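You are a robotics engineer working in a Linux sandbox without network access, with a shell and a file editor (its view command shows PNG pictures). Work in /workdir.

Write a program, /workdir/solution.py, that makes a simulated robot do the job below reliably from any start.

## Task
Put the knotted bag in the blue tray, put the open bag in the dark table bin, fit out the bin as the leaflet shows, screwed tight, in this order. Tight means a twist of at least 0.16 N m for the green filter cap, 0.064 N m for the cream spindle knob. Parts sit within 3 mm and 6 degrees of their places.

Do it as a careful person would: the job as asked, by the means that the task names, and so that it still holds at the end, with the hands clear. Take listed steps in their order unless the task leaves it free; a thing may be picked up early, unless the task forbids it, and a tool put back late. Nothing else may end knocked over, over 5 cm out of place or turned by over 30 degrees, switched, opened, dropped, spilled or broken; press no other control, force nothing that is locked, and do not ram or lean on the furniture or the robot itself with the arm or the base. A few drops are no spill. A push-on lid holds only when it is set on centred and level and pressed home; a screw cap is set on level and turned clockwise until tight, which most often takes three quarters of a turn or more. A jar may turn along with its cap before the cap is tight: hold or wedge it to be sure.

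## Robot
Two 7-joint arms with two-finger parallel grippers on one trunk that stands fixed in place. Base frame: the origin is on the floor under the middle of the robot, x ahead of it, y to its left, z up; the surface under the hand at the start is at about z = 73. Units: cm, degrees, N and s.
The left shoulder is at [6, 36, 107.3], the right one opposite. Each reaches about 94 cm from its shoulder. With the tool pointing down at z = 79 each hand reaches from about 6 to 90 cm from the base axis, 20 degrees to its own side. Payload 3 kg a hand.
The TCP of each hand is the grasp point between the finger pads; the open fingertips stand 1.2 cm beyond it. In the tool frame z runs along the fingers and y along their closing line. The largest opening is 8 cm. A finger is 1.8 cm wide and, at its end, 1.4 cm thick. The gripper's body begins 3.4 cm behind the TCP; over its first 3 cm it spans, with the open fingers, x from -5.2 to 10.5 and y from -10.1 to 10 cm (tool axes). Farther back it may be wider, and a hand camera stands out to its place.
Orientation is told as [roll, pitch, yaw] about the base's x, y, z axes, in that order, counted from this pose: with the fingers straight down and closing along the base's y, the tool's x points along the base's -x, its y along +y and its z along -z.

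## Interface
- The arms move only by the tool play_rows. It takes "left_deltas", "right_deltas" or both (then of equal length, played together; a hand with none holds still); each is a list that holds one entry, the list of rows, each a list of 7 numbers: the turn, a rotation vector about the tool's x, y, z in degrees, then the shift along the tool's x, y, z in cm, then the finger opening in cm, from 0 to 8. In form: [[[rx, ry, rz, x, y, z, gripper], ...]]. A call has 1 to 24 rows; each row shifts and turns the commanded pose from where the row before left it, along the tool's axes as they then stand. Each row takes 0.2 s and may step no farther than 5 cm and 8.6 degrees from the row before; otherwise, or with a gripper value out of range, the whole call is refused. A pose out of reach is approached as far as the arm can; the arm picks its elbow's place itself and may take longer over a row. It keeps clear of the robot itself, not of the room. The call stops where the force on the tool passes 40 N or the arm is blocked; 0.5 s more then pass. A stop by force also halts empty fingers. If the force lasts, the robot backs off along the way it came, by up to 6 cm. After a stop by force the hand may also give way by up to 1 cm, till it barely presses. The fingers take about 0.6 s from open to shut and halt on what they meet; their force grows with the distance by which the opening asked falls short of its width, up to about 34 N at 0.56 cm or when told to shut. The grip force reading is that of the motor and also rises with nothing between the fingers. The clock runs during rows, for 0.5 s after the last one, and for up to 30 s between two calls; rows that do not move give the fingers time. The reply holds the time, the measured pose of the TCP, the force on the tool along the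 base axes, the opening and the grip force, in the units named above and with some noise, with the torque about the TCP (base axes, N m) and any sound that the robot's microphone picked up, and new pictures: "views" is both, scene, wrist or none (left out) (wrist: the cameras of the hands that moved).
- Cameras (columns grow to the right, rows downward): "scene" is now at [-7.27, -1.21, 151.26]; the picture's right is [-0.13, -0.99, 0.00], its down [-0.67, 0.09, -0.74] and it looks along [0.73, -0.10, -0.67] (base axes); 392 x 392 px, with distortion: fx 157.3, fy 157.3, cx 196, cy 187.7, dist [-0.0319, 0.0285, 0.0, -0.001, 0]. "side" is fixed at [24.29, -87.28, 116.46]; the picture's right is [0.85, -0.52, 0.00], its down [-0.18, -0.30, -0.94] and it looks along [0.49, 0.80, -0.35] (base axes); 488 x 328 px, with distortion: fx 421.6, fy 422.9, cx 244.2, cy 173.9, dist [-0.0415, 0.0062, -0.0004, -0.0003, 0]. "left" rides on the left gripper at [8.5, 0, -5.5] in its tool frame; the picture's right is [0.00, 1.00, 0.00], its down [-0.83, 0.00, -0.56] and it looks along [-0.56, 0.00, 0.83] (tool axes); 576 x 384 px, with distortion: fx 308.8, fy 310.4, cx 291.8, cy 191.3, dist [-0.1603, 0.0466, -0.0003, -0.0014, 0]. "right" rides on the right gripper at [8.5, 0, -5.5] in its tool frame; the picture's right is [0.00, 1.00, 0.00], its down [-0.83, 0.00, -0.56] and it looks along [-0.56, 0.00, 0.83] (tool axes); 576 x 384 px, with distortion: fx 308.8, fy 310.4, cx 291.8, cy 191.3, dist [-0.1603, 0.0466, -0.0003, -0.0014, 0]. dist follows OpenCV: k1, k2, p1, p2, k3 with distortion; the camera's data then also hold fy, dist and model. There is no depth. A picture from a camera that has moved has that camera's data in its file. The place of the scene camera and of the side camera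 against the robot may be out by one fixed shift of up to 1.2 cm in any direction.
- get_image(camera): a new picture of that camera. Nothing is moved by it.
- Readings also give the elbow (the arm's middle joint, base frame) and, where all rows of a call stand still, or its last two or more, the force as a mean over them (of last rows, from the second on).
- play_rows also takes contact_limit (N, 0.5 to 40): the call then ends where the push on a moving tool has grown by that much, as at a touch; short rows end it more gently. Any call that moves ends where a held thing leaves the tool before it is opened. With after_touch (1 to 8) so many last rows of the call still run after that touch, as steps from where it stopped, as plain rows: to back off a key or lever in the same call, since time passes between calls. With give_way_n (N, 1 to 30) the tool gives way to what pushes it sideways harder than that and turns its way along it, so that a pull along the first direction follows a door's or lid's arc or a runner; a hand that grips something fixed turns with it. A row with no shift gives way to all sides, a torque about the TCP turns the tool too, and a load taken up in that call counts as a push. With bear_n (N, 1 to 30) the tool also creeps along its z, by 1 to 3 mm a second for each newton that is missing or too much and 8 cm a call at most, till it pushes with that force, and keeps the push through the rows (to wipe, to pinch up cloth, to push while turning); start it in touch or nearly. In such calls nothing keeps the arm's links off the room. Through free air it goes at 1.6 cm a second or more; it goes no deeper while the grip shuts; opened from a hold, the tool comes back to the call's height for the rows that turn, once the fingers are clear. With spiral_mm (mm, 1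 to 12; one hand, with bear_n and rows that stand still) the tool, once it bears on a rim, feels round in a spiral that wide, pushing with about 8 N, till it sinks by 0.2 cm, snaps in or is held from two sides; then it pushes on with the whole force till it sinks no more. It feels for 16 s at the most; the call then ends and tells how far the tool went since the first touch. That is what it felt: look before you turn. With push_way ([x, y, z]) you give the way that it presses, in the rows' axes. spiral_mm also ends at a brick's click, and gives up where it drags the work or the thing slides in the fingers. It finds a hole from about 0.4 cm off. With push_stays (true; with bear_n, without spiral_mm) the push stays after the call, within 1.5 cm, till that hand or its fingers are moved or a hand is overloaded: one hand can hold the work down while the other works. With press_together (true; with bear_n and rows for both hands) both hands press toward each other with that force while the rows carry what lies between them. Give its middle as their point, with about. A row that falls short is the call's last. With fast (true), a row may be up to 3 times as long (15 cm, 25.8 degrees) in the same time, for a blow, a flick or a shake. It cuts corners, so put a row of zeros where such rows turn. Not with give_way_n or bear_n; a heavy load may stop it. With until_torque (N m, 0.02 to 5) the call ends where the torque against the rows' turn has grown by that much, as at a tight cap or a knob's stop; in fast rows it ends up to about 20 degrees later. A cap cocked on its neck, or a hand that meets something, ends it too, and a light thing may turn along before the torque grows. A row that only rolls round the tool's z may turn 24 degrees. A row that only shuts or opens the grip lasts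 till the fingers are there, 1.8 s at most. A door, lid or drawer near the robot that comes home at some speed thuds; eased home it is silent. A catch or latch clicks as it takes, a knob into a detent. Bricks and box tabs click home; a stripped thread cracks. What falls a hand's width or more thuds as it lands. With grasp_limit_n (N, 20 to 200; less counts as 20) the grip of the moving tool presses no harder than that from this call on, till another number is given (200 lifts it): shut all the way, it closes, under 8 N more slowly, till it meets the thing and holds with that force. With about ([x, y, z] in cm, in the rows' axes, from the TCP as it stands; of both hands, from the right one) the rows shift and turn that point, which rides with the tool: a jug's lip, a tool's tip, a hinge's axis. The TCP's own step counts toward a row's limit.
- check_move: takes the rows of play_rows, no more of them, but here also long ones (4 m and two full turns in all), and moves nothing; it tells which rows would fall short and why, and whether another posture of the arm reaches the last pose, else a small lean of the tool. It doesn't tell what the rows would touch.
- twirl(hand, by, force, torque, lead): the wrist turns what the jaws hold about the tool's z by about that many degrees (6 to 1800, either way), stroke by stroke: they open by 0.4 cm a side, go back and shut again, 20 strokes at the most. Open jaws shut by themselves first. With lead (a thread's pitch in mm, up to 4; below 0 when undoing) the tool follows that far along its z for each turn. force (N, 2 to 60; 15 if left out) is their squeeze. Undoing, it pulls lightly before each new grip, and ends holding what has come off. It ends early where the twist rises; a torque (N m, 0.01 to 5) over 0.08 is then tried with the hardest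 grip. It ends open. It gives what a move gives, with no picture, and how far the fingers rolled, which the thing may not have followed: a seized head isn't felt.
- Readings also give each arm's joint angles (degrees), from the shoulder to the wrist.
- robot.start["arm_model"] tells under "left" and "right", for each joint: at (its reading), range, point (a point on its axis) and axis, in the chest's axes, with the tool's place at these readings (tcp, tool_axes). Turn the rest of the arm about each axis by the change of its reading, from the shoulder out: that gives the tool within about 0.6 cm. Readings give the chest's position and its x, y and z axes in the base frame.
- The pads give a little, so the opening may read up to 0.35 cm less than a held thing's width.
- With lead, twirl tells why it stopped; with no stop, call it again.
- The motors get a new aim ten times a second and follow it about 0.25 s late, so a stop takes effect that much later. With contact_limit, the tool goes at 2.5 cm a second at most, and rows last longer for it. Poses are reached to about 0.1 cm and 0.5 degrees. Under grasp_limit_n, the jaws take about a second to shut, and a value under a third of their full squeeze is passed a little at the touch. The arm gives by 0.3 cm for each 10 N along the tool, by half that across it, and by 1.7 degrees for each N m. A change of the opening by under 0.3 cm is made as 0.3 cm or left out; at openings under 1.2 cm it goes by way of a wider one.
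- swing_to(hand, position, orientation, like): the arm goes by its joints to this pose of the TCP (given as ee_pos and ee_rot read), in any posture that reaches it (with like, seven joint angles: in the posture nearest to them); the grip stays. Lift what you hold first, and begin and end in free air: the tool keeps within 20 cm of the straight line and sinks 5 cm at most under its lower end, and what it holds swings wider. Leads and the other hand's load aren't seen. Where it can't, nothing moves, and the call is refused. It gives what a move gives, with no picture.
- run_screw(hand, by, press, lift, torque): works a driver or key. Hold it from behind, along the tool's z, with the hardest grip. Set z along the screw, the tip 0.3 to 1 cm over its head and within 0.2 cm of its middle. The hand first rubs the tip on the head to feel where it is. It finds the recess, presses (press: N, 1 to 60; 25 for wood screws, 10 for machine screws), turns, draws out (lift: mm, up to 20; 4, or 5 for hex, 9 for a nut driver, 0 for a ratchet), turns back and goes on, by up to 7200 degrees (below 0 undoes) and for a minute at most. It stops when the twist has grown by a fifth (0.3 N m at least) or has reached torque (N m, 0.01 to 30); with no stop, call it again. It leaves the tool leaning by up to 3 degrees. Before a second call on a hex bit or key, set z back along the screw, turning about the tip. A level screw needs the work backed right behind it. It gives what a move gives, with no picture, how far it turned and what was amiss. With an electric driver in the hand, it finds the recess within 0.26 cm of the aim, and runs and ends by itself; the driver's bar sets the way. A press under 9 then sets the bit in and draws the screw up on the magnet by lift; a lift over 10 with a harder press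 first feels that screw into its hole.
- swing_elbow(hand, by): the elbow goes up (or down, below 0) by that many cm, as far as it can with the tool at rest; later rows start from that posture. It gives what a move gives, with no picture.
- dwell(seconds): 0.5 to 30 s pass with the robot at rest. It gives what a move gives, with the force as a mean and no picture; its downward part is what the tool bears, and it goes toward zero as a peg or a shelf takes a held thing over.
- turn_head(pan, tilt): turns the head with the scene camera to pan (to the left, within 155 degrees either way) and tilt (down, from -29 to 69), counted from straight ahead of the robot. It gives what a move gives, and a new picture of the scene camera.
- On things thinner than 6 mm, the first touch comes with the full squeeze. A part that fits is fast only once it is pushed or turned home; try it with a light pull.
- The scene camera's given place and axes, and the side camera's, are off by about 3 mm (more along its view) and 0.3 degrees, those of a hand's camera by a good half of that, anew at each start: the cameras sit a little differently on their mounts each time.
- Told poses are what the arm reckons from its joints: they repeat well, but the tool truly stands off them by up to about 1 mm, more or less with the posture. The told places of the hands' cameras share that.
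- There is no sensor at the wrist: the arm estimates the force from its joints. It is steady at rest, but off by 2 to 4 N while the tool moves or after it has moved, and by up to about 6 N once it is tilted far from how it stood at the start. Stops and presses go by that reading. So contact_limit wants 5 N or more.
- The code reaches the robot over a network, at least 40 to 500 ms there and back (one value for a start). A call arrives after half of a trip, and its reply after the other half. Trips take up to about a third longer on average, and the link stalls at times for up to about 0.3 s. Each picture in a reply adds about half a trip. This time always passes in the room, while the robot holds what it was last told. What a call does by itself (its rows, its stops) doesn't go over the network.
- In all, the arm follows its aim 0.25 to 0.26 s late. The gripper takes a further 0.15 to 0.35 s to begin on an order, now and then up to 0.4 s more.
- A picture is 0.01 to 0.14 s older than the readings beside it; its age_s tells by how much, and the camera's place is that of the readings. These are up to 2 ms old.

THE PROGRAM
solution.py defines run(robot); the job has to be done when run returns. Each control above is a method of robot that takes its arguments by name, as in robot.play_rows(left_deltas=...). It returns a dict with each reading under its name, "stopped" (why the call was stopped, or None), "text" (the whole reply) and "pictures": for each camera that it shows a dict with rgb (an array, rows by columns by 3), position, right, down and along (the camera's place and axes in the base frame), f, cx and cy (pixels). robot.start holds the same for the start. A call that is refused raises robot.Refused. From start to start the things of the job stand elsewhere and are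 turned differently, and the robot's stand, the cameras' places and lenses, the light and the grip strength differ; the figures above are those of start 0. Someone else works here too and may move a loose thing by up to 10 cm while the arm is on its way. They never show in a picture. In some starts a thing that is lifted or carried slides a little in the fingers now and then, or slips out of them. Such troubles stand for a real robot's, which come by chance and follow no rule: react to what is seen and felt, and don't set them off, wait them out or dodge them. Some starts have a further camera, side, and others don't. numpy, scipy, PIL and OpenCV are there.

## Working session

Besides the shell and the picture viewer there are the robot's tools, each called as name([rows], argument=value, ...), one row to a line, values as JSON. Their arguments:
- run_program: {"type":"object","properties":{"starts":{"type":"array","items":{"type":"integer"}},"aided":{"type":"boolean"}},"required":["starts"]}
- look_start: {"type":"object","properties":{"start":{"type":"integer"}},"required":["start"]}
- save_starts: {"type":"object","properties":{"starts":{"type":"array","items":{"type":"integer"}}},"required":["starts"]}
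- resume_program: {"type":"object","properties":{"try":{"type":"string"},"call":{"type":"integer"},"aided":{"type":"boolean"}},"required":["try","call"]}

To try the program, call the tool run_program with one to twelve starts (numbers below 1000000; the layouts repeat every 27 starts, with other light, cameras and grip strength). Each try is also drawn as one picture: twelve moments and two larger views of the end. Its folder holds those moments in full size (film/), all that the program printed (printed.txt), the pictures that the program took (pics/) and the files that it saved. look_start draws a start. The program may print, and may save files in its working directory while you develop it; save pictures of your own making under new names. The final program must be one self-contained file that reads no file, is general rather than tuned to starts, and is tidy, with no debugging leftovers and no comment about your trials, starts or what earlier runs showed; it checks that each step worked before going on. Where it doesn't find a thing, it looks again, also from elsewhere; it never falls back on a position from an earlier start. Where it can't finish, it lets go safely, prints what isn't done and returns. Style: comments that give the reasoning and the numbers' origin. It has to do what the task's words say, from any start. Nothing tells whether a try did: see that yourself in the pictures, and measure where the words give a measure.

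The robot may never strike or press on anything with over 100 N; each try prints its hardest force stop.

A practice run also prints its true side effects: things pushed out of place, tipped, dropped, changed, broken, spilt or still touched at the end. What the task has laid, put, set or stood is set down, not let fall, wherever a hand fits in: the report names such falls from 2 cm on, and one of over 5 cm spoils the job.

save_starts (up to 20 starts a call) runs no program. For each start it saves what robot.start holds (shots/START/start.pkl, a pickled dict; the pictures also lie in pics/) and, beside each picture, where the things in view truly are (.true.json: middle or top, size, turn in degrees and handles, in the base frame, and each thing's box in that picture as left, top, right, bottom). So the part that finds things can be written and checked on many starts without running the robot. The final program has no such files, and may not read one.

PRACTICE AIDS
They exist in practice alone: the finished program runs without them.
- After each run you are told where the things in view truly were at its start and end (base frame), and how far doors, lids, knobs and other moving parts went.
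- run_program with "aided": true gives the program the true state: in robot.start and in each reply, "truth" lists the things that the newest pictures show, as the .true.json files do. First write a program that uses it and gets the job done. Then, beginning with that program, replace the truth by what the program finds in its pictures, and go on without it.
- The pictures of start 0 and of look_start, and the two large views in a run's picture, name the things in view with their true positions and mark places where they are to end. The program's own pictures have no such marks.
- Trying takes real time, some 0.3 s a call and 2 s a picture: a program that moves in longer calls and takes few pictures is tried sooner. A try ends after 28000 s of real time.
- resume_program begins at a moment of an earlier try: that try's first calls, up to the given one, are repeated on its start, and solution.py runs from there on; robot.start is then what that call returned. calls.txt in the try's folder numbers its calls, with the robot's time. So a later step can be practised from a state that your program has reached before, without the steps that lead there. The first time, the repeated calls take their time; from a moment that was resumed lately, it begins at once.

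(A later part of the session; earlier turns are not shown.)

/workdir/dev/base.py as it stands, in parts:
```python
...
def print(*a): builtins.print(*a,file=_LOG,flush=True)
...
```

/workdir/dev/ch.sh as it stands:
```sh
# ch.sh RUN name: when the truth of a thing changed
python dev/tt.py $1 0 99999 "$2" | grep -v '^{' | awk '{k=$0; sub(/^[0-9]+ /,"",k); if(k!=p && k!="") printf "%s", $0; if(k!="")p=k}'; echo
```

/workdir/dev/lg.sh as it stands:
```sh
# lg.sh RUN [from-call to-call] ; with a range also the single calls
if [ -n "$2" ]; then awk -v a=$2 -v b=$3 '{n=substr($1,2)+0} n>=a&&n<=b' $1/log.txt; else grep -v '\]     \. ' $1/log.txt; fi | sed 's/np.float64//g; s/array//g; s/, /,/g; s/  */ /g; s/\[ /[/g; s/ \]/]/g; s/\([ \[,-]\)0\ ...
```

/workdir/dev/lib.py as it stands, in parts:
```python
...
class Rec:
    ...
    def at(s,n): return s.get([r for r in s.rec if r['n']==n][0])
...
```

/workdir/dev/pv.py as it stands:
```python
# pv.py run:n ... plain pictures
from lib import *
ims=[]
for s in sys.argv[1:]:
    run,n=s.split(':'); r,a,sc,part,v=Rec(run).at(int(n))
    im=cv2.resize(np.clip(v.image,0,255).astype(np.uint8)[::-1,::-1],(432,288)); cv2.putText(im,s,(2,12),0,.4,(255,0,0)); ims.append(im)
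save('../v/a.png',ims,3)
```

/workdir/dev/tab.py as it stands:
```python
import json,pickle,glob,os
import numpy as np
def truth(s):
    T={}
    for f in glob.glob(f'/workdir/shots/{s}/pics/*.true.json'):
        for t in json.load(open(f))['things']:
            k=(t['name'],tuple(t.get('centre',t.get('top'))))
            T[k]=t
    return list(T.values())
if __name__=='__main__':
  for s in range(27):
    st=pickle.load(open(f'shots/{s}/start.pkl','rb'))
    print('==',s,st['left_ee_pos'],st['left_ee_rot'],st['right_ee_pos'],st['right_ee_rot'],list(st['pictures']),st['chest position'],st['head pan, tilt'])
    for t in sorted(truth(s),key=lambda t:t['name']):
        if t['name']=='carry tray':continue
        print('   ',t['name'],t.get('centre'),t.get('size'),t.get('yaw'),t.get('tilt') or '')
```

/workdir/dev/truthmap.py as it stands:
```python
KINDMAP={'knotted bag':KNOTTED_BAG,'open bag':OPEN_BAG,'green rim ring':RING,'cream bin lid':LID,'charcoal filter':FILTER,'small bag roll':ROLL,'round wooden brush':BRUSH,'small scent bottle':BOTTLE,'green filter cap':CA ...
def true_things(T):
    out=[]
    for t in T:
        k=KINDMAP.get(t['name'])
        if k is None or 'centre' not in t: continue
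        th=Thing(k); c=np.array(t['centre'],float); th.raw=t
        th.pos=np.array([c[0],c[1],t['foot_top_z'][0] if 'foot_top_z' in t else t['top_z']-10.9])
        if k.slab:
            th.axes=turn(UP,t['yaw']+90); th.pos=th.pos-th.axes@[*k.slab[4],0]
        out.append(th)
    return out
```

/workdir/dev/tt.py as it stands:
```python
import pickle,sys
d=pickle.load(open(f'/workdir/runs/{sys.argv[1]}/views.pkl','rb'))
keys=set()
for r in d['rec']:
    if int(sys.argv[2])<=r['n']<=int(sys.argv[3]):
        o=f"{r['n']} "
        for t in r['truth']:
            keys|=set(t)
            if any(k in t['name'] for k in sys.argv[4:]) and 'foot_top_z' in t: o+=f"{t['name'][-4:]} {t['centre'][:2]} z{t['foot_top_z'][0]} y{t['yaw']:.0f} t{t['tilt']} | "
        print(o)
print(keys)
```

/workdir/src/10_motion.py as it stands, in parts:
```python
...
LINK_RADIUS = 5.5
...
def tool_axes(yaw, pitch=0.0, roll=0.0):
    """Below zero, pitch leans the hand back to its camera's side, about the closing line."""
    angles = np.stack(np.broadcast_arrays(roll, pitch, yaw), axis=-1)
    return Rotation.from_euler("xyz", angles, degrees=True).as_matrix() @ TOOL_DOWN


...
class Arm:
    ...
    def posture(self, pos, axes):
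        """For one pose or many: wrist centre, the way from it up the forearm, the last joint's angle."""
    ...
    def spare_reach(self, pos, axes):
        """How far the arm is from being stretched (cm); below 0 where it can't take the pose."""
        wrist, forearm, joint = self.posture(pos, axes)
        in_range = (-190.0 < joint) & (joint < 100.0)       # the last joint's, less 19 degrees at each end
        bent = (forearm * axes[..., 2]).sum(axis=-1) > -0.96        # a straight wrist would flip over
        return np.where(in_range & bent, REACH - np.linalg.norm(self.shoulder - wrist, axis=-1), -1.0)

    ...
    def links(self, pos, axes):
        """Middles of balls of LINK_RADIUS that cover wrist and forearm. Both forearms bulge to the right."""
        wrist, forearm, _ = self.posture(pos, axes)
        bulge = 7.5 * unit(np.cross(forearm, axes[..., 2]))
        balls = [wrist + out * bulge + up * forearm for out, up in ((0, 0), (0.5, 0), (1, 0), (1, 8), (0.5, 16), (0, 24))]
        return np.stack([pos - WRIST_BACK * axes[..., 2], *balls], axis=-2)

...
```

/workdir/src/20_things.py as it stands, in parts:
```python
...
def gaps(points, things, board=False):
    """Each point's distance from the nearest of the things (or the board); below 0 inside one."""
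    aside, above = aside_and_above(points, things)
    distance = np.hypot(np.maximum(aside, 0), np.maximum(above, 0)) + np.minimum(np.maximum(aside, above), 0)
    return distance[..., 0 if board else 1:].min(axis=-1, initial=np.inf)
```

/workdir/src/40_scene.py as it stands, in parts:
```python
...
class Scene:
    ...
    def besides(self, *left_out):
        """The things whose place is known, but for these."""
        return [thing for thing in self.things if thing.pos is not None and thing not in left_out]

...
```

View /workdir/runs/023_start102/film.png

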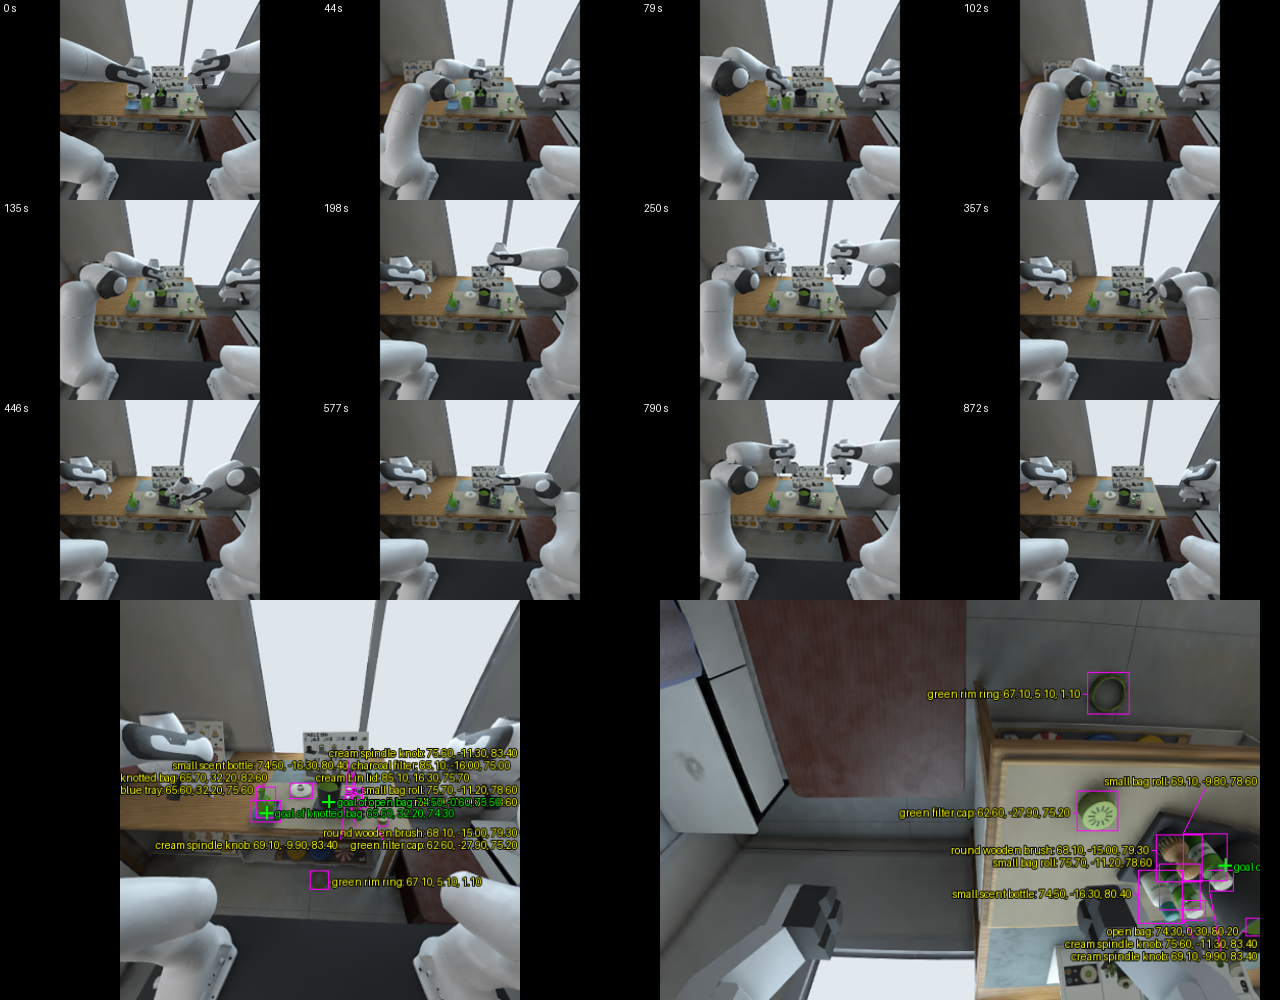

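```bash
cd /workdir; export W=250; sh dev/lg.sh runs/023_start108 440 441; sh dev/lg.sh runs/023_start108 462 463; sh dev/lg.sh runs/023_start110 106 107; sh dev/lg.sh runs/023_start111 645 646; echo; sh dev/lg.sh runs/023_start103 197 210; sh dev/ch.sh 023_start103 'filter cap' | cut -c1-700; sed -n 55,58p runs/023_start102/calls.txt | cut -c1-300
```

```text
[440 1067s] . r 1 [74.64 -46.04 82.56] [.1 -.2 70.] F [.2 .3 -.3] T [-.16,.01,-.06] w 2.11 grasp_l=200
[440 1067s] sight_seat
[441 1068s] SLIDE scent bottle [.09 -.06 10.71] pitch -.3 tilt 0 at [74.6 -46.1 78.8] Fz -1.4
[441 1068s] . r 19 [74.63 -46.11 93.27] [.2 -.3 70.] F [-.4 -.9 -1.4] T [.02,-.11,-.21] w .0 stopped in row 5 (right hand): the held thing left the tool; the commanded pose is now the measured one
[441 1068s] TROUBLE the scent bottle left the fingers
[441 1068s] recover scent bottle
[441 1068s] leave 
[462 1125s] . r 1 [74.63 -46.16 82.69] [-.3 -.5 64.8] F [.6 .7 .1] T [-.12,.2,.01] w 2.09 grasp_l=200
[462 1125s] sight_seat
[463 1127s] SLIDE scent bottle [.16 -.06 10.21] pitch -.5 tilt 0 at [74.7 -46.2 78.8] Fz -.2
[463 1127s] . r 19 [74.61 -46.13 92.9] [-.5 -.5 64.8] F [.3 -1.1 -.2] T [-.04,-.02,-.09] w .0 stopped in row 5 (right hand): the held thing left the tool; the commanded pose is now the measured one
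[463 1127s] TROUBLE the scent bottle left the fingers
[463 1127s] recover scent bottle
[463 1127s] leave 
[106 235s] . r 1 [82.82 -34.9 75.86] [-.1 -9.7 4.7] F [1. -1.3 .5] T [.25,.13,.07] w 4.8 grasp_l=200
[106 235s] sight_seat
[107 237s] SLIDE filter cap [1.82 -1.6 12.4] pitch -9.8 tilt 0 at [83.1 -36.6 75.2] Fz -.4
[107 237s] . r 19 [82.77 -34.91 88.29] [-.1 -9.8 4.7] F [-.5 -1.6 -.4] T [.19,-.03,-.02] w 1.52 stopped in row 6 (right hand): the held thing left the tool; the commanded pose is now the measured one
[107 237s] TROUBLE the filter cap left the fingers
[107 237s] recover filter cap
[107 237s] leave 
[645 1251s] . r 1 [74.71 -30.82 82.74] [-.1 -.1 90.2] F [.1 -1.3 .9] T [.2,.16,-.03] w 2.08 grasp_l=200 hardest press of base,trunk or arm so far: 46 N
[645 1251s] sight_seat
[646 1254s] SLIDE scent bottle [3.5 .43 12.53] pitch .0 tilt 2 at [74.8 -26.9 78.8] Fz .7
[646 1254s] . r 20 [75.24 -23.21 95.27] [. . 90.1] F [-1.3 -1.8 .7] T [-.01,.16,-.02] w .0 heard: thud hardest press of base,trunk or arm so far: 46 N stopped in row 11 (right hand): the held thing left the tool; the commanded pose is now the measure
[646 1254s] TROUBLE the scent bottle left the fingers
[646 1254s] recover scent bottle
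[646 1254s] leave 

[197 460s] . r 17 [62.74 -28.07 78.51] [-.3 . 114.9] F [.8 .6 .6] T [-.04,.01,.07] w 8.01 contact=8.0
[198 461s] . r 1 [62.72 -28.07 78.51] [-.3 . 114.9] F [.8 .7 .8] T [-.04,.02,.05] w 8.01 views=wrist
[198 461s] fit filter cap 1 merit .63 edges .68 [62.6 -28.07 73.84] d [-.03 -.02 .02] ERR [. -.07 -.06] tilt 0
[198 461s] fit filter cap 2 merit .76 edges .78 [62.62 -28.06 73.84] d [.02 .01 -.01] ERR [.02 -.06 -.06] tilt 0
[199 463s] . r 6 [62.63 -28.02 75.58] [-.3 . 114.9] F [1. .3 -.2] T [-.01,.08,.08] w 8.01 contact=8.0
[200 464s] . r 1 [62.62 -27.99 75.53] [. -.2 115.3] F [.8 -.4 -.1] T [.06,.02,.0] w 4.88 grasp_l=200
[200 464s] sight_seat
[201 470s] . r 24 [71.28 4.97 100.49] [.2 -.2 145.] F [-.4 .3 -.1] T [-.09,-.21,.01] w 4.88
[202 471s] . r 1 [71.27 4.91 100.54] [.2 -.1 144.9] F [.3 1.2 .3] T [-.17,-.15,.04] w 4.88 views=wrist
[202 471s] held filter cap d [-.32 -. .6] tilt 7.2 TRUE d [-.03 -.01 -.05] 0
[202 471s] fit lid 1 merit .39 edges .83 [73.28 3.45 89.14] d [.05 .02 .01] ERR [.08 -.05 -.06] tilt 0
[203 473s] . r 9 [73.72 3.2 97.43] [. -7.3 145.1] F [.8 .2 -.3] T [-.01,-.02,.01] w 4.88 contact=8.0
[204 474s] . r 1 [73.72 3.16 97.39] [. -7.3 145.1] F [.1 1. -.8] T [-.07,-.09,.03] w 4.88 views=wrist
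[204 474s] held filter cap d [.03 -. -.05] tilt .0 TRUE d [.47 -.02 -.32] 7
[204 474s] fit lid 2 merit .56 edges .80 [73.28 3.45 89.14] d [. -. .] ERR [.08 -.05 -.06] tilt 0
[205 475s] . r 1 [73.71 3.18 96.51] [. -7.3 145.1] F [.4 .6 -1.1] T [-.02,-.02,.02] w 4.88
[206 478s] . r 12 [73.69 3.17 94.25] [.1 -7.3 145.1] F [-.2 .6 -.1] T [-.06,-.06,.04] w 4.88 contact=6.0 TOUCH
[207 480s] . r 6 [73.67 3.17 94.25] [. -7.3 145.1] F [. . .2] T [.0,-.01,.03] w 4.88 contact=12.0 TOUCH
[207 480s] inserted filter cap off [-.03 .01 -.12] feels 2
[207 480s] screw filter cap
[208 481s] . r 3 [73.32 3.47 93.72] [.1 -.2 147.2] F [.6 .3 -.6] T [.05,.01,.01] w 5.87 heard: thud
[209 483s] . r 1 [73.31 3.47 93.76] [. -.1 147.2] F [.8 .3 .] T [.05,-.03,.03] w 3.78 grasp_l=200 heard: thud,thud,thud
[209 483s] TROUBLE the jaws closed to 3.8 cm on the filter cap
[209 483s] recover filter cap
[209 483s] leave 
[210 484s] . r 1 [73.31 3.46 93.76] [. -.1 147.2] F [1.1 .3 .] T [.05,-.01,.04] w 4.77 grasp_l=200
2  cap [62.6, -28.0] z73.9 y-90 t0 | 202  cap [71.3, 4.9] z98.9 y-60 t0 | 204  cap [73.7, 3.2] z95.4 y-60 t7 | 214  cap [-19.9, 17.9] z-0.3 y88 t90 | 
55 144.4 s play_rows
56 145.9 s play_rows
57 147.4 s play_rows
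58 149.7 s play_rows
```

```bash
cd /workdir; export W=230; sh dev/lg.sh runs/023_start111 210 217 | grep -v ' fit'; sh dev/lg.sh runs/023_start111 236 244 | grep -v ' fit'; sh dev/lg.sh runs/023_start111 262 278| grep -v '\. r 1 '; grep -n 'hardest press' runs/023_*/log.txt | awk -F: '!s[$1]++' | cut -c1-60
```

```text
[210 452s] . r 1 [76.65 -6.26 91.33] [-.1 -10. 69.9] F [-.8 -1. -.3] T [.03,.18,.01] w 7.97 views=wrist
[210 452s] make_out bag roll 2 [76.74 -5.88 79.54] ((0.63),([74.23,-7.82,79.41]),([.81,.59,.])) ((0.63),([74.23,-7.81,79.41]),([.81,.59,.])) 3.6s ERR [-2.47 -1.62 2.41] yaw 126.0 tilt 90
[210 452s] STEP bag roll
[210 452s] grip bag roll ('right',.58,5.7,([216., 56., -.]),None,None) 1.0s
[211 463s] . r 24 [75.28 -7.01 92.23] [-.1 40.1 -179.1] F [.8 -.5 1.4] T [.09,.4,.21] w 7.97
[212 466s] . r 10 [74.9 -7.2 87.44] [.4 56. -143.4] F [1.6 .3 1.8] T [.04,.67,-.12] w 7.97
[213 467s] . r 1 [74.92 -7.24 87.4] [.2 55.9 -143.6] F [1.8 . 1.4] T [.06,.69,-.12] w 7.97 views=wrist
[214 470s] . r 8 [74.67 -7.29 83.72] [.2 56. -143.6] F [1.1 -1. .6] T [.29,.43,.16] w 5.67 contact=8.0
[215 470s] . r 1 [74.66 -7.27 83.74] [.2 56. -143.6] F [1. -1. .7] T [.29,.45,.16] w 5.67 views=wrist
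[216 474s] . r 8 [74.77 -7.36 80.33] [-.6 55.1 -144.2] F [2.2 . .1] T [.19,.57,-.01] w 5.67 contact=8.0 the right forearm leant on something,up to 26 N stopped in row 8 (right hand): the arm was blocked; the commanded pose is now 
[216 474s] TROUBLE the right hand met something on its way down
[216 474s] recover bag roll
[216 474s] leave 
[217 475s] . r 1 [74.77 -7.36 80.33] [-.6 55.1 -144.2] F [2.3 -.1 .3] T [.18,.58,.01] w 6.67 grasp_l=200
[236 534s] . r 8 [74.72 -7.29 83.77] [-.1 55.9 -143.6] F [1.6 -1.2 1.2] T [.15,.46,.04] w 5.67 contact=8.0
[237 535s] . r 1 [74.71 -7.29 83.76] [-.1 55.9 -143.7] F [1.8 -1.1 1.4] T [.14,.49,.05] w 5.67 views=wrist
[238 538s] . r 8 [74.9 -7.26 80.49] [.6 55.9 -143.1] F [1.7 -1.4 .5] T [.16,.22,-.15] w 5.67 contact=8.0 the right forearm leant on something,up to 29 N
[239 539s] . r 1 [74.99 -7.16 80.57] [1.1 56.3 -142.6] F [1.6 -.5 .2] T [.11,.33,-.19] w 5.67 the right forearm leant on something,up to 44 N hardest press of base,trunk or arm so far: 43 N stopped in row 1 (right hand): the arm w
[240 540s] . r 1 [74.85 -7.15 80.36] [.8 56. -142.8] F [2.3 .2 -.4] T [.14,.24,-.1] w 5.67 the right forearm leant on something,up to 32 N hardest press of base,trunk or arm so far: 43 N
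[241 541s] . r 1 [75.03 -7.12 80.58] [.3 56.4 -143.5] F [1.3 -2.1 .8] T [.16,.37,-.06] w 5.67 the right forearm leant on something,up to 46 N hardest press of base,trunk or arm so far: 45 N stopped in row 1 (right hand): the arm w
[242 542s] . r 1 [74.86 -7.19 80.18] [.8 55.7 -143.1] F [1.6 -1.5 .8] T [.09,.49,.08] w 5.67 the right forearm leant on something,up to 26 N hardest press of base,trunk or arm so far: 45 N
[243 543s] . r 1 [74.94 -7.18 80.47] [.2 56.1 -143.3] F [2.7 .3 1.7] T [-.1,.68,-.11] w 5.67 the right forearm leant on something,up to 46 N hardest press of base,trunk or arm so far: 45 N stopped in row 1 (right hand): the arm wa
[243 543s] TROUBLE the right hand does not get to its place
[243 543s] recover bag roll
[243 543s] leave 
[244 544s] . r 1 [74.87 -7.17 80.35] [-.2 55.8 -143.6] F [2.5 -.5 1.2] T [-.06,.54,-.03] w 6.67 grasp_l=200 the right forearm leant on something,up to 14 N hardest press of base,trunk or arm so far: 45 N
[262 600s] fit bag roll 1 merit .90 edges .96 [73.99 -7.85 79.74] d [-.25 -.15 .26] axis [.81 .59 .] ERR [-.21 .19 .46] tilt 90
[263 604s] . r 8 [74.78 -7.23 83.84] [.2 56. -143.6] F [2.6 -.9 .4] T [.11,.56,.06] w 5.67 contact=8.0 hardest press of base,trunk or arm so far: 45 N
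[264 604s] fit bag roll 1 merit .83 edges .92 [74.04 -7.85 79.76] d [.05 -. .02] axis [.8 .59 -.] ERR [-.16 .19 .46] tilt 90
[264 604s] fit bag roll 2 merit .85 edges .88 [74.02 -7.86 79.81] d [-.03 -.01 .05] axis [.81 .59 -.01] ERR [-.19 .18 .49] tilt 90
[265 608s] . r 9 [74.78 -7.06 80.38] [.2 56. -143.5] F [2.4 -.8 1.3] T [-.01,.4,.02] w 5.67 contact=8.0 the right forearm leant on something,up to 28 N hardest press of base,trunk or arm so far: 45 N
[271 615s] set_aside
[272 616s] held bag roll d [.05 -. -.01] tilt .0 TRUE d [-.51 .16 4.22] 90
[273 622s] SLIDE bag roll [.34 -.09 .03] pitch 18.2 tilt 53 at [79.9 -13. 89.7] Fz -.1
[273 622s] . r 24 [79.19 -11.56 91.45] [.1 18.2 119.] F [-1.6 -.8 -.1] T [.2,.16,.26] w 3.24 the right forearm leant on something,up to 7 N hardest press of base,trunk or arm so far: 46 N
[274 627s] SLIDE bag roll [-.01 -.28 -.07] pitch -32.3 tilt 2 at [85.2 -17.5 89.3] Fz .2
[274 627s] . r 24 [84.94 -17.24 91.59] [-.1 -32.3 -9.9] F [.4 -.4 .2] T [.05,.35,.19] w 3.24 hardest press of base,trunk or arm so far: 46 N
[275 629s] . r 5 [84.94 -17.18 82.] [. -32.3 -10.3] F [.6 -1.4 .8] T [.26,.38,.21] w 3.24 hardest press of base,trunk or arm so far: 46 N
[276 632s] . r 18 [84.99 -17.19 79.34] [.1 -32.4 -10.4] F [.6 -2.3 1.5] T [.42,.26,.14] w 3.24 contact=6.0 hardest press of base,trunk or arm so far: 46 N TOUCH
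[276 632s] leave 
[278 635s] . r 4 [84.94 -17.2 85.09] [-.1 -32. -10.3] F [1.7 . .5] T [.13,.36,.06] w 4.24 hardest press of base,trunk or arm so far: 46 N
[278 635s] grip bag roll ('right',.34,6.300000000000001,([60.,-35., .]),-35,90.0) .4s
runs/023_start111/log.txt:435:[239 539s]     . r 1 [74.99 -7
```

```bash
cd /workdir; export W=230; sh dev/lg.sh runs/023_start109 306 329 | grep -v '\] \. [lr]' | grep 'knob'; cd dev; python pv.py 023_start109:309 023_start111:213 023_start111:215 2>&1 | tail -1
```

```text
[307 625s] fit spindle knob 1 merit .77 edges .90 [73.43 -13.81 73.73] d [-.09 .15 .04] ERR [.03 .09 -.17] tilt 0
[309 630s] fit spindle knob 1 merit -1.05 edges .00 [73.43 -13.81 73.73] d [. . .] ERR [.03 .09 -.17] tilt 0
[309 630s] fit spindle knob 1 merit -1.05 edges .00 [59.59 17.09 73.9] d [-.91 -.91 .] ERR [-16.91 18.79 -8.6] tilt 0
[309 630s] fit spindle knob 1 merit -.67 edges .12 [59.24 25.45 73.91] d [.74 -.05 .01] ERR [-17.26 27.15 -8.59] tilt 0
[309 630s] fit spindle knob 1 merit -.47 edges .19 [57.59 32.28 73.88] d [1.09 -.22 -.02] ERR [-18.91 33.98 -8.62] tilt 0
[309 630s] search spindle knob False (0.1,) .5s
[309 630s] TROUBLE the spindle knob is no longer where it was
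[309 630s] recover spindle knob
[319 648s] hunt spindle knob
[319 648s] make_out spindle knob 4 ((0.5),([73.74,-13.95, 73.69]),([-.17,-. , .99])) ((0.43),([73.57,-13.97, 73.69]),([-.04, . , 1.])) 26.4s ERR [.34 -.05 -.21] yaw -55.0 tilt 0
[324 688s] make_out spindle knob 2 [73.58 -13.95 74.63] ((0.66),([73.49,-13.95, 73.83]),([-.02, .03, 1.])) ((0.65),([73.5 ,-13.9 , 73.82]),([-.03,-.02, 1.])) 5.1s ERR [.09 -.05 -.07] yaw -55.0 tilt 0
[324 688s] STEP spindle knob
[324 688s] grip spindle knob ('right',.84,5.6,([95.,-23., -1.]),-25,110.0) .7s
[326 696s] fit spindle knob 1 merit .84 edges .96 [73.49 -13.94 73.88] d [. .01 .05] axis [-.03 .02 1.] ERR [.09 -.04 -.02] tilt 0
[328 702s] fit spindle knob 1 merit -1.05 edges .00 [73.49 -13.94 73.88] d [. . .] axis [-.03 .02 1.] ERR [.09 -.04 -.02] tilt 0
[328 702s] fit spindle knob 1 merit -.21 edges .40 [48.07 11.33 74.44] d [-.93 .33 .54] ERR [-28.43 13.03 -8.06] tilt 0
[328 702s] fit spindle knob 1 merit -1.05 edges .00 [59. 27. 73.9] d [. . .] ERR [-17.5 28.7 -8.6] tilt 0
[328 702s] fit spindle knob 1 merit -1.05 edges .00 [73.5 -13.5 73.9] d [. . .] ERR [.1 .4 .] tilt 0
[328 702s] search spindle knob False (0.1,) 1.0s
[328 702s] TROUBLE the spindle knob is no longer where it was
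[328 702s] recover spindle knob
```

View /workdir/v/a.png

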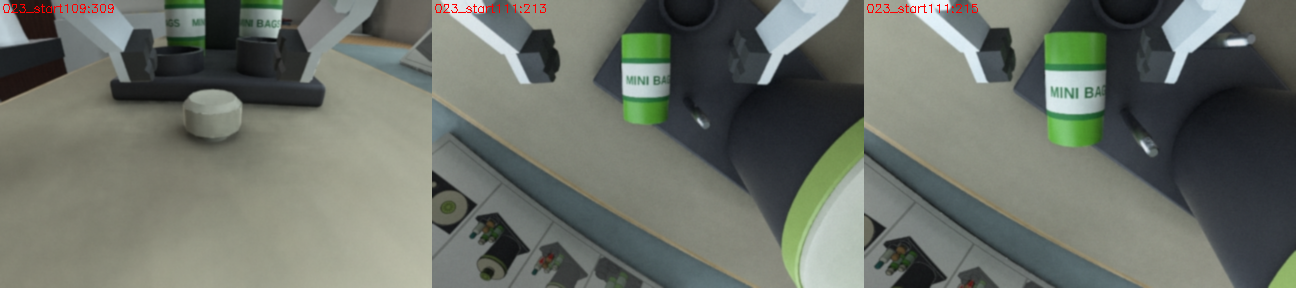

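```bash
cd /workdir; grep -c 'leant on' runs/02[0-3]_*/log.txt | grep -v ':0'; grep 'leant on' runs/023_start111/log.txt | head -1 | cut -c100-500; ls runs/023_start111/film; cd dev; python - <<'E'
from lib import *
R=Rec('023_start111'); r,a,sc,p,v=R.at(215)
pos=np.array([74.77,-7.36,80.33]); ax=tool_axes(216,56)
print(a.links(pos,ax), a.posture(pos,ax), (a.posture(pos,ax)[1]*ax[:,2]).sum(), a.spare_reach(pos,ax))
print(R.R.start['arm_model']['right'])
print([(t.name,t.pos.round()) for t in sc.besides(p) if not t.seated])
E
```

```text
runs/022_start9/log.txt:1
runs/023_start111/log.txt:18
1] w 5.67 contact=8.0 the right forearm leant on something, up to 26 N stopped in row 8 (right hand): the arm was blocked; the commanded pose is now the measured one
00_0s.png
01_52s.png
02_91s.png
03_154s.png
04_223s.png
05_315s.png
06_444s.png
07_622s.png
08_811s.png
09_997s.png
10_1166s.png
11_1338s.png
[[ 60.89 -17.45  91.91]
 [ 64.07 -13.55  99.12]
 [ 61.29 -11.96  97.17]
 [ 58.51 -10.37  95.22]
 [ 53.33 -12.38 100.98]
 [ 50.93 -15.97 108.69]
 [ 48.53 -19.56 116.39]] (array([ 64.07, -13.55,  99.12]), array([-0.65, -0.25,  0.72]), np.float64(8.341522641012887)) -0.9588028816368399 8.323857694538063
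{'at': [12.28, -6.73, 5.9, 128.41, 0.94, 57.95, 17.59], 'range': [[-164.0, 164.0], [-99.0, 99.0], [-164.0, 164.0], [6.0, 174.0], [-164.0, 164.0], [-33.0, 179.0], [-209.0, 119.0]], 'point': [[6.0, -36.0, 0.0], [6.0, -36.0, 0.0], [2.38, -36.79, 31.38], [10.16, -34.23, 32.34], [45.38, -22.86, 19.18], [45.38, -22.86, 19.18], [53.82, -20.15, 8.53]], 'axis': [[0.0, 0.0, 1.0], [-0.2127, 0.9771, 0.0], [-0.1146, -0.0249, 0.9931], [-0.3113, 0.9502, -0.012], [0.8103, 0.2588, -0.5257], [-0.3032, 0.9529, 0.0019], [0.0051, 0.0036, -1.0]], 'slides': [False, False, False, False, False, False, False], 'tcp': [53.87, -20.11, -1.47], 'tool_axes': [[-1.0, -0.001, -0.0051], [-0.001, 1.0, 0.0036], [0.0051, 0.0036, -1.0]]}
[('bin', array([73.,  9., 74.])), ('tray', array([65., 37., 74.])), ('scent bottle', array([ 75., -31.,  74.])), ('brush', array([ 65., -31.,  74.])), ('bag roll', array([ 74., -24.,  74.])), ('spindle knob', array([ 57., -17.,  74.])), ('spindle knob', array([ 71., -16.,  74.]))]
```

```bash
cd /workdir; grep -B2 'leant on' runs/022_start9/log.txt | cut -c1-260; python -c "
import cv2,numpy as np
a=[cv2.resize(cv2.imread('runs/023_start111/film/'+f),(600,600),interpolation=cv2.INTER_CUBIC) for f in('07_622s.png','06_444s.png')]
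cv2.imwrite('v/a.png',np.hstack(a))"; ls runs/023_start111/pics | sed -n 1,6p; cat runs/023_start111/pics/215_right.json | head -c 900
```

```text
[73 180s]     . l 1 [87.69 13.14 86.94] [  0.2 -35.  -49.9] F [-0.3 -0.2 -0.4] T [-0.22, -0.05, -0.02] w 7.96 views=wrist
[73 180s]   fit lid 1 merit 0.38 edges 0.80 [87.63 13.04 73.86] d [-0.01 -0.05 -0.01] ERR [ 0.03  0.04 -0.04] tilt 0
[74 184s]     . l 15 [87.59 12.98 79.83] [ -0.4 -35.2 -49.6] F [0.3 0.1 0.1] T [-0.31, 0.19, -0.05] w 6.67 contact=8.0 the left wrist leant on something, up to 31 N
000_left.json
000_left.png
000_right.json
000_right.png
000_scene.json
000_scene.pngcat: runs/023_start111/pics/215_right.json: No such file or directory
```

View /workdir/v/a.png

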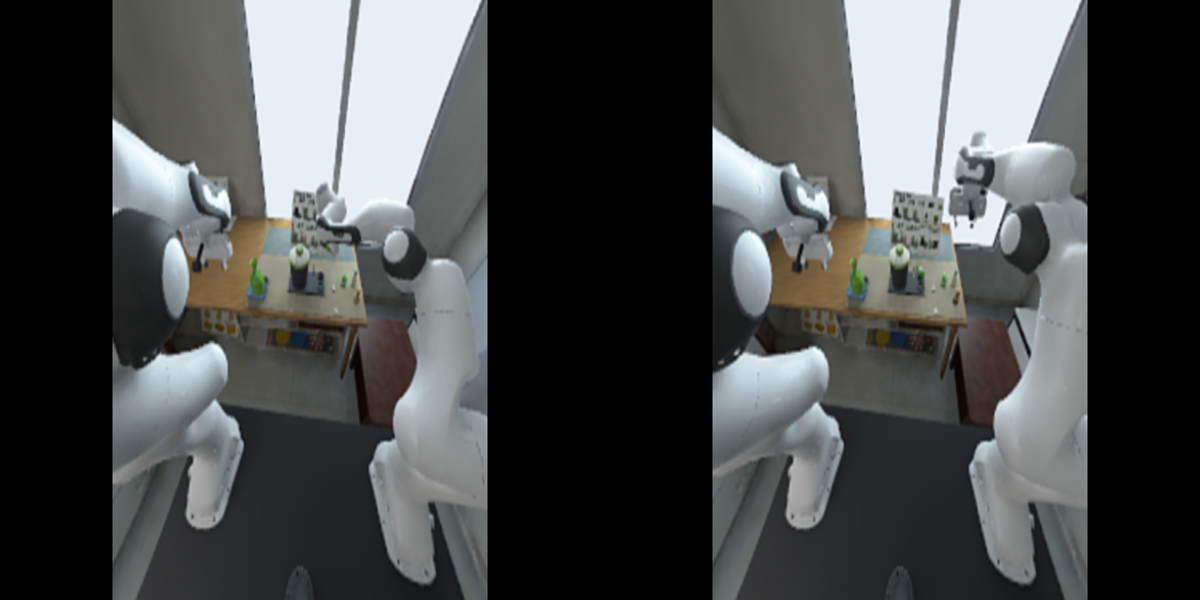

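```bash
cd /workdir/dev; python - <<'E'
from lib import *
R=Rec('022_start9'); r,a,sc,p,v=R.at(73)
for z in(83,79.8,77.2):
    pos=np.array([87.6,13,z]); ax=tool_axes(-50,-35)
    L=a.links(pos,ax); print(gaps(L,sc.besides())-LINK_RADIUS)
print(L,a.posture(pos,ax),(a.posture(pos,ax)[1]*ax[:,2]).sum(),sc.knotted_bag.pos,[t['centre'] for t in r['truth'] if 'knotted' in t['name'] and 'centre' in t])
E
cd ..; sh dev/ch.sh 022_start9 'knotted bag' | cut -c1-500; grep -h 'grip lid' runs/02[03]_*/log.txt | sed 's/array//; s/  */ /g' | cut -c1-110 | awk '{$1="";$2="";print}' | sort | uniq | head -50; grep -l 'elbow' runs/*/printed.txt runs/*/log.txt | head -3
```

```text
[ 7.16  4.72  8.36  9.1  14.4  16.41 21.01]
[ 5.09  2.89  6.64  6.5  12.19 14.   18.71]
[ 3.89  1.94  5.59  4.6  10.48 12.07 16.86]
[[ 79.97  22.1   94.16]
 [ 72.22  18.17  92.77]
 [ 72.86  15.04  94.74]
 [ 73.5   11.91  96.71]
 [ 67.25  13.59 101.42]
 [ 60.37  18.4  104.16]
 [ 53.49  23.21 106.91]] (array([72.22, 18.17, 92.77]), array([-0.78,  0.21,  0.59]), np.float64(-74.11587120714358)) -0.8624687914036029 [70.52 27.1  74.35] [[70.6, 27.1, 82.6]]
2  bag [78.1, -1.5] z75.5 y-90 t0 | 20  bag [70.4, 27.1] z82.3 y-89 t0 | 22  bag [70.5, 27.1] z78.6 y-90 t0 | 27  bag [70.6, 27.1] z74.3 y-90 t0 | 75  bag [70.0, 28.7] z74.3 y-89 t0 | 79  bag [69.5, 28.7] z74.3 y-95 t0 | 
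  grip lid ('left', 0.1, 6.699999999999999, ([-65., -10., 0.]), -10, -65.0) 0.8s
  grip lid ('left', 0.2, 6.699999999999999, ([-70., -25., 0.]), -25, -70.0) 0.7s
  grip lid ('left', 0.21, 6.699999999999999, ([-55., -20., -0.]), -20, -55.0) 0.5s
  grip lid ('left', 0.22, 6.699999999999999, ([-70., -25., -0.]), -25, -70.0) 0.8s
  grip lid ('left', 0.23, 6.699999999999999, ([-65., -25., -0.]), -25, -65.0) 0.7s
  grip lid ('left', 0.23, 6.699999999999999, ([-65., -30., -0.]), -30, -65.0) 0.6s
  grip lid ('left', 0.24, 6.699999999999999, ([-65., -25., -0.]), -25, -65.0) 0.7s
  grip lid ('left', 0.26, 6.699999999999999, ([-65., -30., -0.]), -30, -65.0) 0.5s
  grip lid ('left', 0.26, 6.699999999999999, ([-65., -30., -0.]), -30, -65.0) 0.6s
  grip lid ('left', 0.26, 6.699999999999999, ([-65., -30., -0.]), -30, -65.0) 0.7s
  grip lid ('left', 0.27, 6.699999999999999, ([-65., -30., -0.]), -30, -65.0) 0.5s
  grip lid ('left', 0.28, 6.699999999999999, ([-65., -30., -0.]), -30, -65.0) 0.6s
  grip lid ('left', 0.29, 6.699999999999999, ([-55., -30., -0.]), -30, -55.0) 0.5s
  grip lid ('left', 0.32, 6.699999999999999, ([-50., -30., -0.]), -30, -50.0) 0.4s
  grip lid ('left', 0.32, 6.699999999999999, ([-60., -35., -0.]), -35, -60.0) 0.5s
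  grip lid ('left', 0.32, 6.699999999999999, ([-65., -34., 1.]), -35, -65.0) 0.6s
  grip lid ('left', 0.48, 6.699999999999999, ([-60., -35., -0.]), -35, -60.0) 0.4s
  grip lid ('left', 0.52, 6.699999999999999, ([-60., -35., -0.]), -35, -60.0) 0.4s
  grip lid ('left', 0.53, 6.699999999999999, ([-65., -20., -0.]), -20, -65.0) 0.7s
  grip lid ('left', 0.92, 6.699999999999999, ([-50., -40., -0.]), -40, -50.0) 0.4s
  grip lid ('left', 1.02, 6.699999999999999, ([-50., -40., -0.]), -40, -50.0) 0.4s
  grip lid ('left', 1.05, 6.699999999999999, ([-50., -40., -0.]), -40, -50.0) 0.3s
  grip lid None 0.1s
runs/003_start0/printed.txt
runs/004_start0/printed.txt
runs/013_start6/printed.txt
```

```bash
cd /workdir; export W=200; sh dev/lg.sh runs/023_start108 84 88 | grep -v '\] \. [lr]' | head -8; sh dev/lg.sh runs/023_start103 330 333 | grep -v '\] \. [lr]' | head; sh dev/lg.sh runs/023_start111 | awk '{n=substr($1,2)+0} n>=395&&n<=560' | grep 'STEP\|grip\|held\|fit bin\|inserted\|fit spindle knob [12]\|TROUBLE' | cut -c1-150 | head -40; grep -h inserted runs/023_*/log.txt | awk '{print $4,$NF}' | sort | uniq -c | tr '\n' ';'
```

```text
[84 201s] fit rim ring 1 merit .52 edges .74 [73.15 -6.48 87.77] d [.05 .04 .03] ERR [.05 .02 .07] tilt 0
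[84 201s] STEP lid
[84 201s] grip lid ('left',.48,6.699999999999999,([-60.,-35., -.]),-35,-60.0) .4s
[86 206s] fit lid 1 merit .49 edges .80 [85.12 6.3 73.89] d [-.02 .1 .06] ERR [.02 . -.01] tilt 0
[88 211s] fit lid 1 merit -.67 edges .19 [86.36 5.38 73.88] d [1.24 -.92 -.01] ERR [5.46 -7.52 -.02] tilt 0
[88 211s] fit lid 1 merit -.10 edges .32 [86.82 -29.65 73.94] d [-.18 1.35 .04] ERR [5.92 -42.55 .04] tilt 0
[88 211s] fit lid 1 merit -.55 edges .17 [83.46 -14.16 73.87] d [.46 -.16 -.03] ERR [2.56 -27.06 -.03] tilt 0
[88 211s] fit lid 1 merit -.40 edges .35 [82.46 -47.86 73.86] d [-1.54 4.14 -.04] ERR [1.56 -60.76 -.04] tilt 0
[331 766s] fit bag roll 1 merit .74 edges .85 [72.39 -29.89 73.85] d [.05 -. .03] ERR [-.01 -.09 -.05] tilt 0
[333 769s] fit bag roll 1 merit -1.05 edges .00 [72.39 -29.89 73.85] d [. . .] ERR [-.01 -.09 -.05] tilt 0
[333 769s] search bag roll False (0.1,) .0s
[333 769s] TROUBLE the bag roll is no longer where it was
[333 769s] recover bag roll
[333 769s] leave 
[412 870s] fit spindle knob 1 merit .81 edges .94 [76.58 -1.61 82.9] d [-.06 -.01 -.01] ERR [.08 .09 .4] tilt 0
[412 870s] STEP spindle knob
[412 870s] grip spindle knob ('right',.85,5.6,([125.,-25., .]),-25,110.0) .6s
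[414 875s] fit spindle knob 1 merit .67 edges .80 [70.68 -16.31 74.16] d [.1 -.16 .01] ERR [.18 .19 .26] tilt 0
[416 880s] fit spindle knob 1 merit .74 edges .83 [70.71 -16.41 74.29] d [.03 -.1 .12] ERR [.21 .09 .39] tilt 0
[416 880s] fit spindle knob 2 merit .65 edges .75 [70.72 -16.39 74.29] d [.01 .01 .] ERR [.22 .11 .39] tilt 0
[420 889s] held spindle knob d [.42 .06 -.48] tilt .0 TRUE d [.21 .11 .3] 0
[420 889s] fit bin 1 merit .36 edges .73 [73.33 8.68 74.21] d [-.01 .08 -.1] ERR [.13 .18 .31] tilt 0
[422 893s] held spindle knob d [-.03 -. .23] tilt .0 TRUE d [-.16 .08 .79] 0
[422 893s] fit bin 2 merit .07 edges .67 [73.33 8.74 74.22] d [.01 .06 .] ERR [.13 .24 .32] tilt 0
[502 973s] TROUBLE the spindle knob does not go into its seat
[503 974s] held spindle knob d [-.25 . .12] tilt 5.8 TRUE d [-.05 .03 .68] 7
[515 998s] fit bin 4 merit .48 edges .55 [73.2 8.84 74.17] d [-.13 .1 -.04] ERR [. .24 .27] tilt 0
[520 1034s] STEP spindle knob
[520 1034s] grip spindle knob ('right',.85,5.6,([85.,-25., -1.]),-25,110.0) .6s
[522 1042s] fit spindle knob 1 merit .69 edges .98 [60.88 -17.19 74.16] d [.03 -.18 .23] axis [-.03 .02 1.] ERR [-.02 .01 .26] tilt 0
[524 1048s] fit spindle knob 1 merit .42 edges .70 [60.89 -17.19 74.19] d [.01 . .03] axis [-.02 .01 1.] ERR [-.01 .01 .29] tilt 0
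[524 1048s] fit spindle knob 2 merit .58 edges .81 [60.88 -17.2 74.19] d [-.01 -.01 .] axis [-.02 .01 1.] ERR [-.02 -. .29] tilt 0
[528 1057s] held spindle knob d [-.03 . .06] tilt .0 TRUE d [.08 .09 .43] 2
[528 1057s] fit bin 1 merit .37 edges .83 [73.3 8.67 74.11] d [.1 -.18 -.06] ERR [.1 .07 .21] tilt 0
[530 1061s] held spindle knob d [-.02 . -.01] tilt .0 TRUE d [.22 .13 .37] 2
[530 1061s] fit bin 2 merit .07 edges .66 [73.33 8.75 74.17] d [.03 .09 .06] ERR [.13 .15 .27] tilt 0
     21 bag 2;     12 brush 2;     20 filter 2;     11 lid 2;     11 rim 2;     11 scent 2;     12 spindle 2;      1 spindle 5;      1 spindle 6;      4 spindle 7;      1 spindle 8;
```

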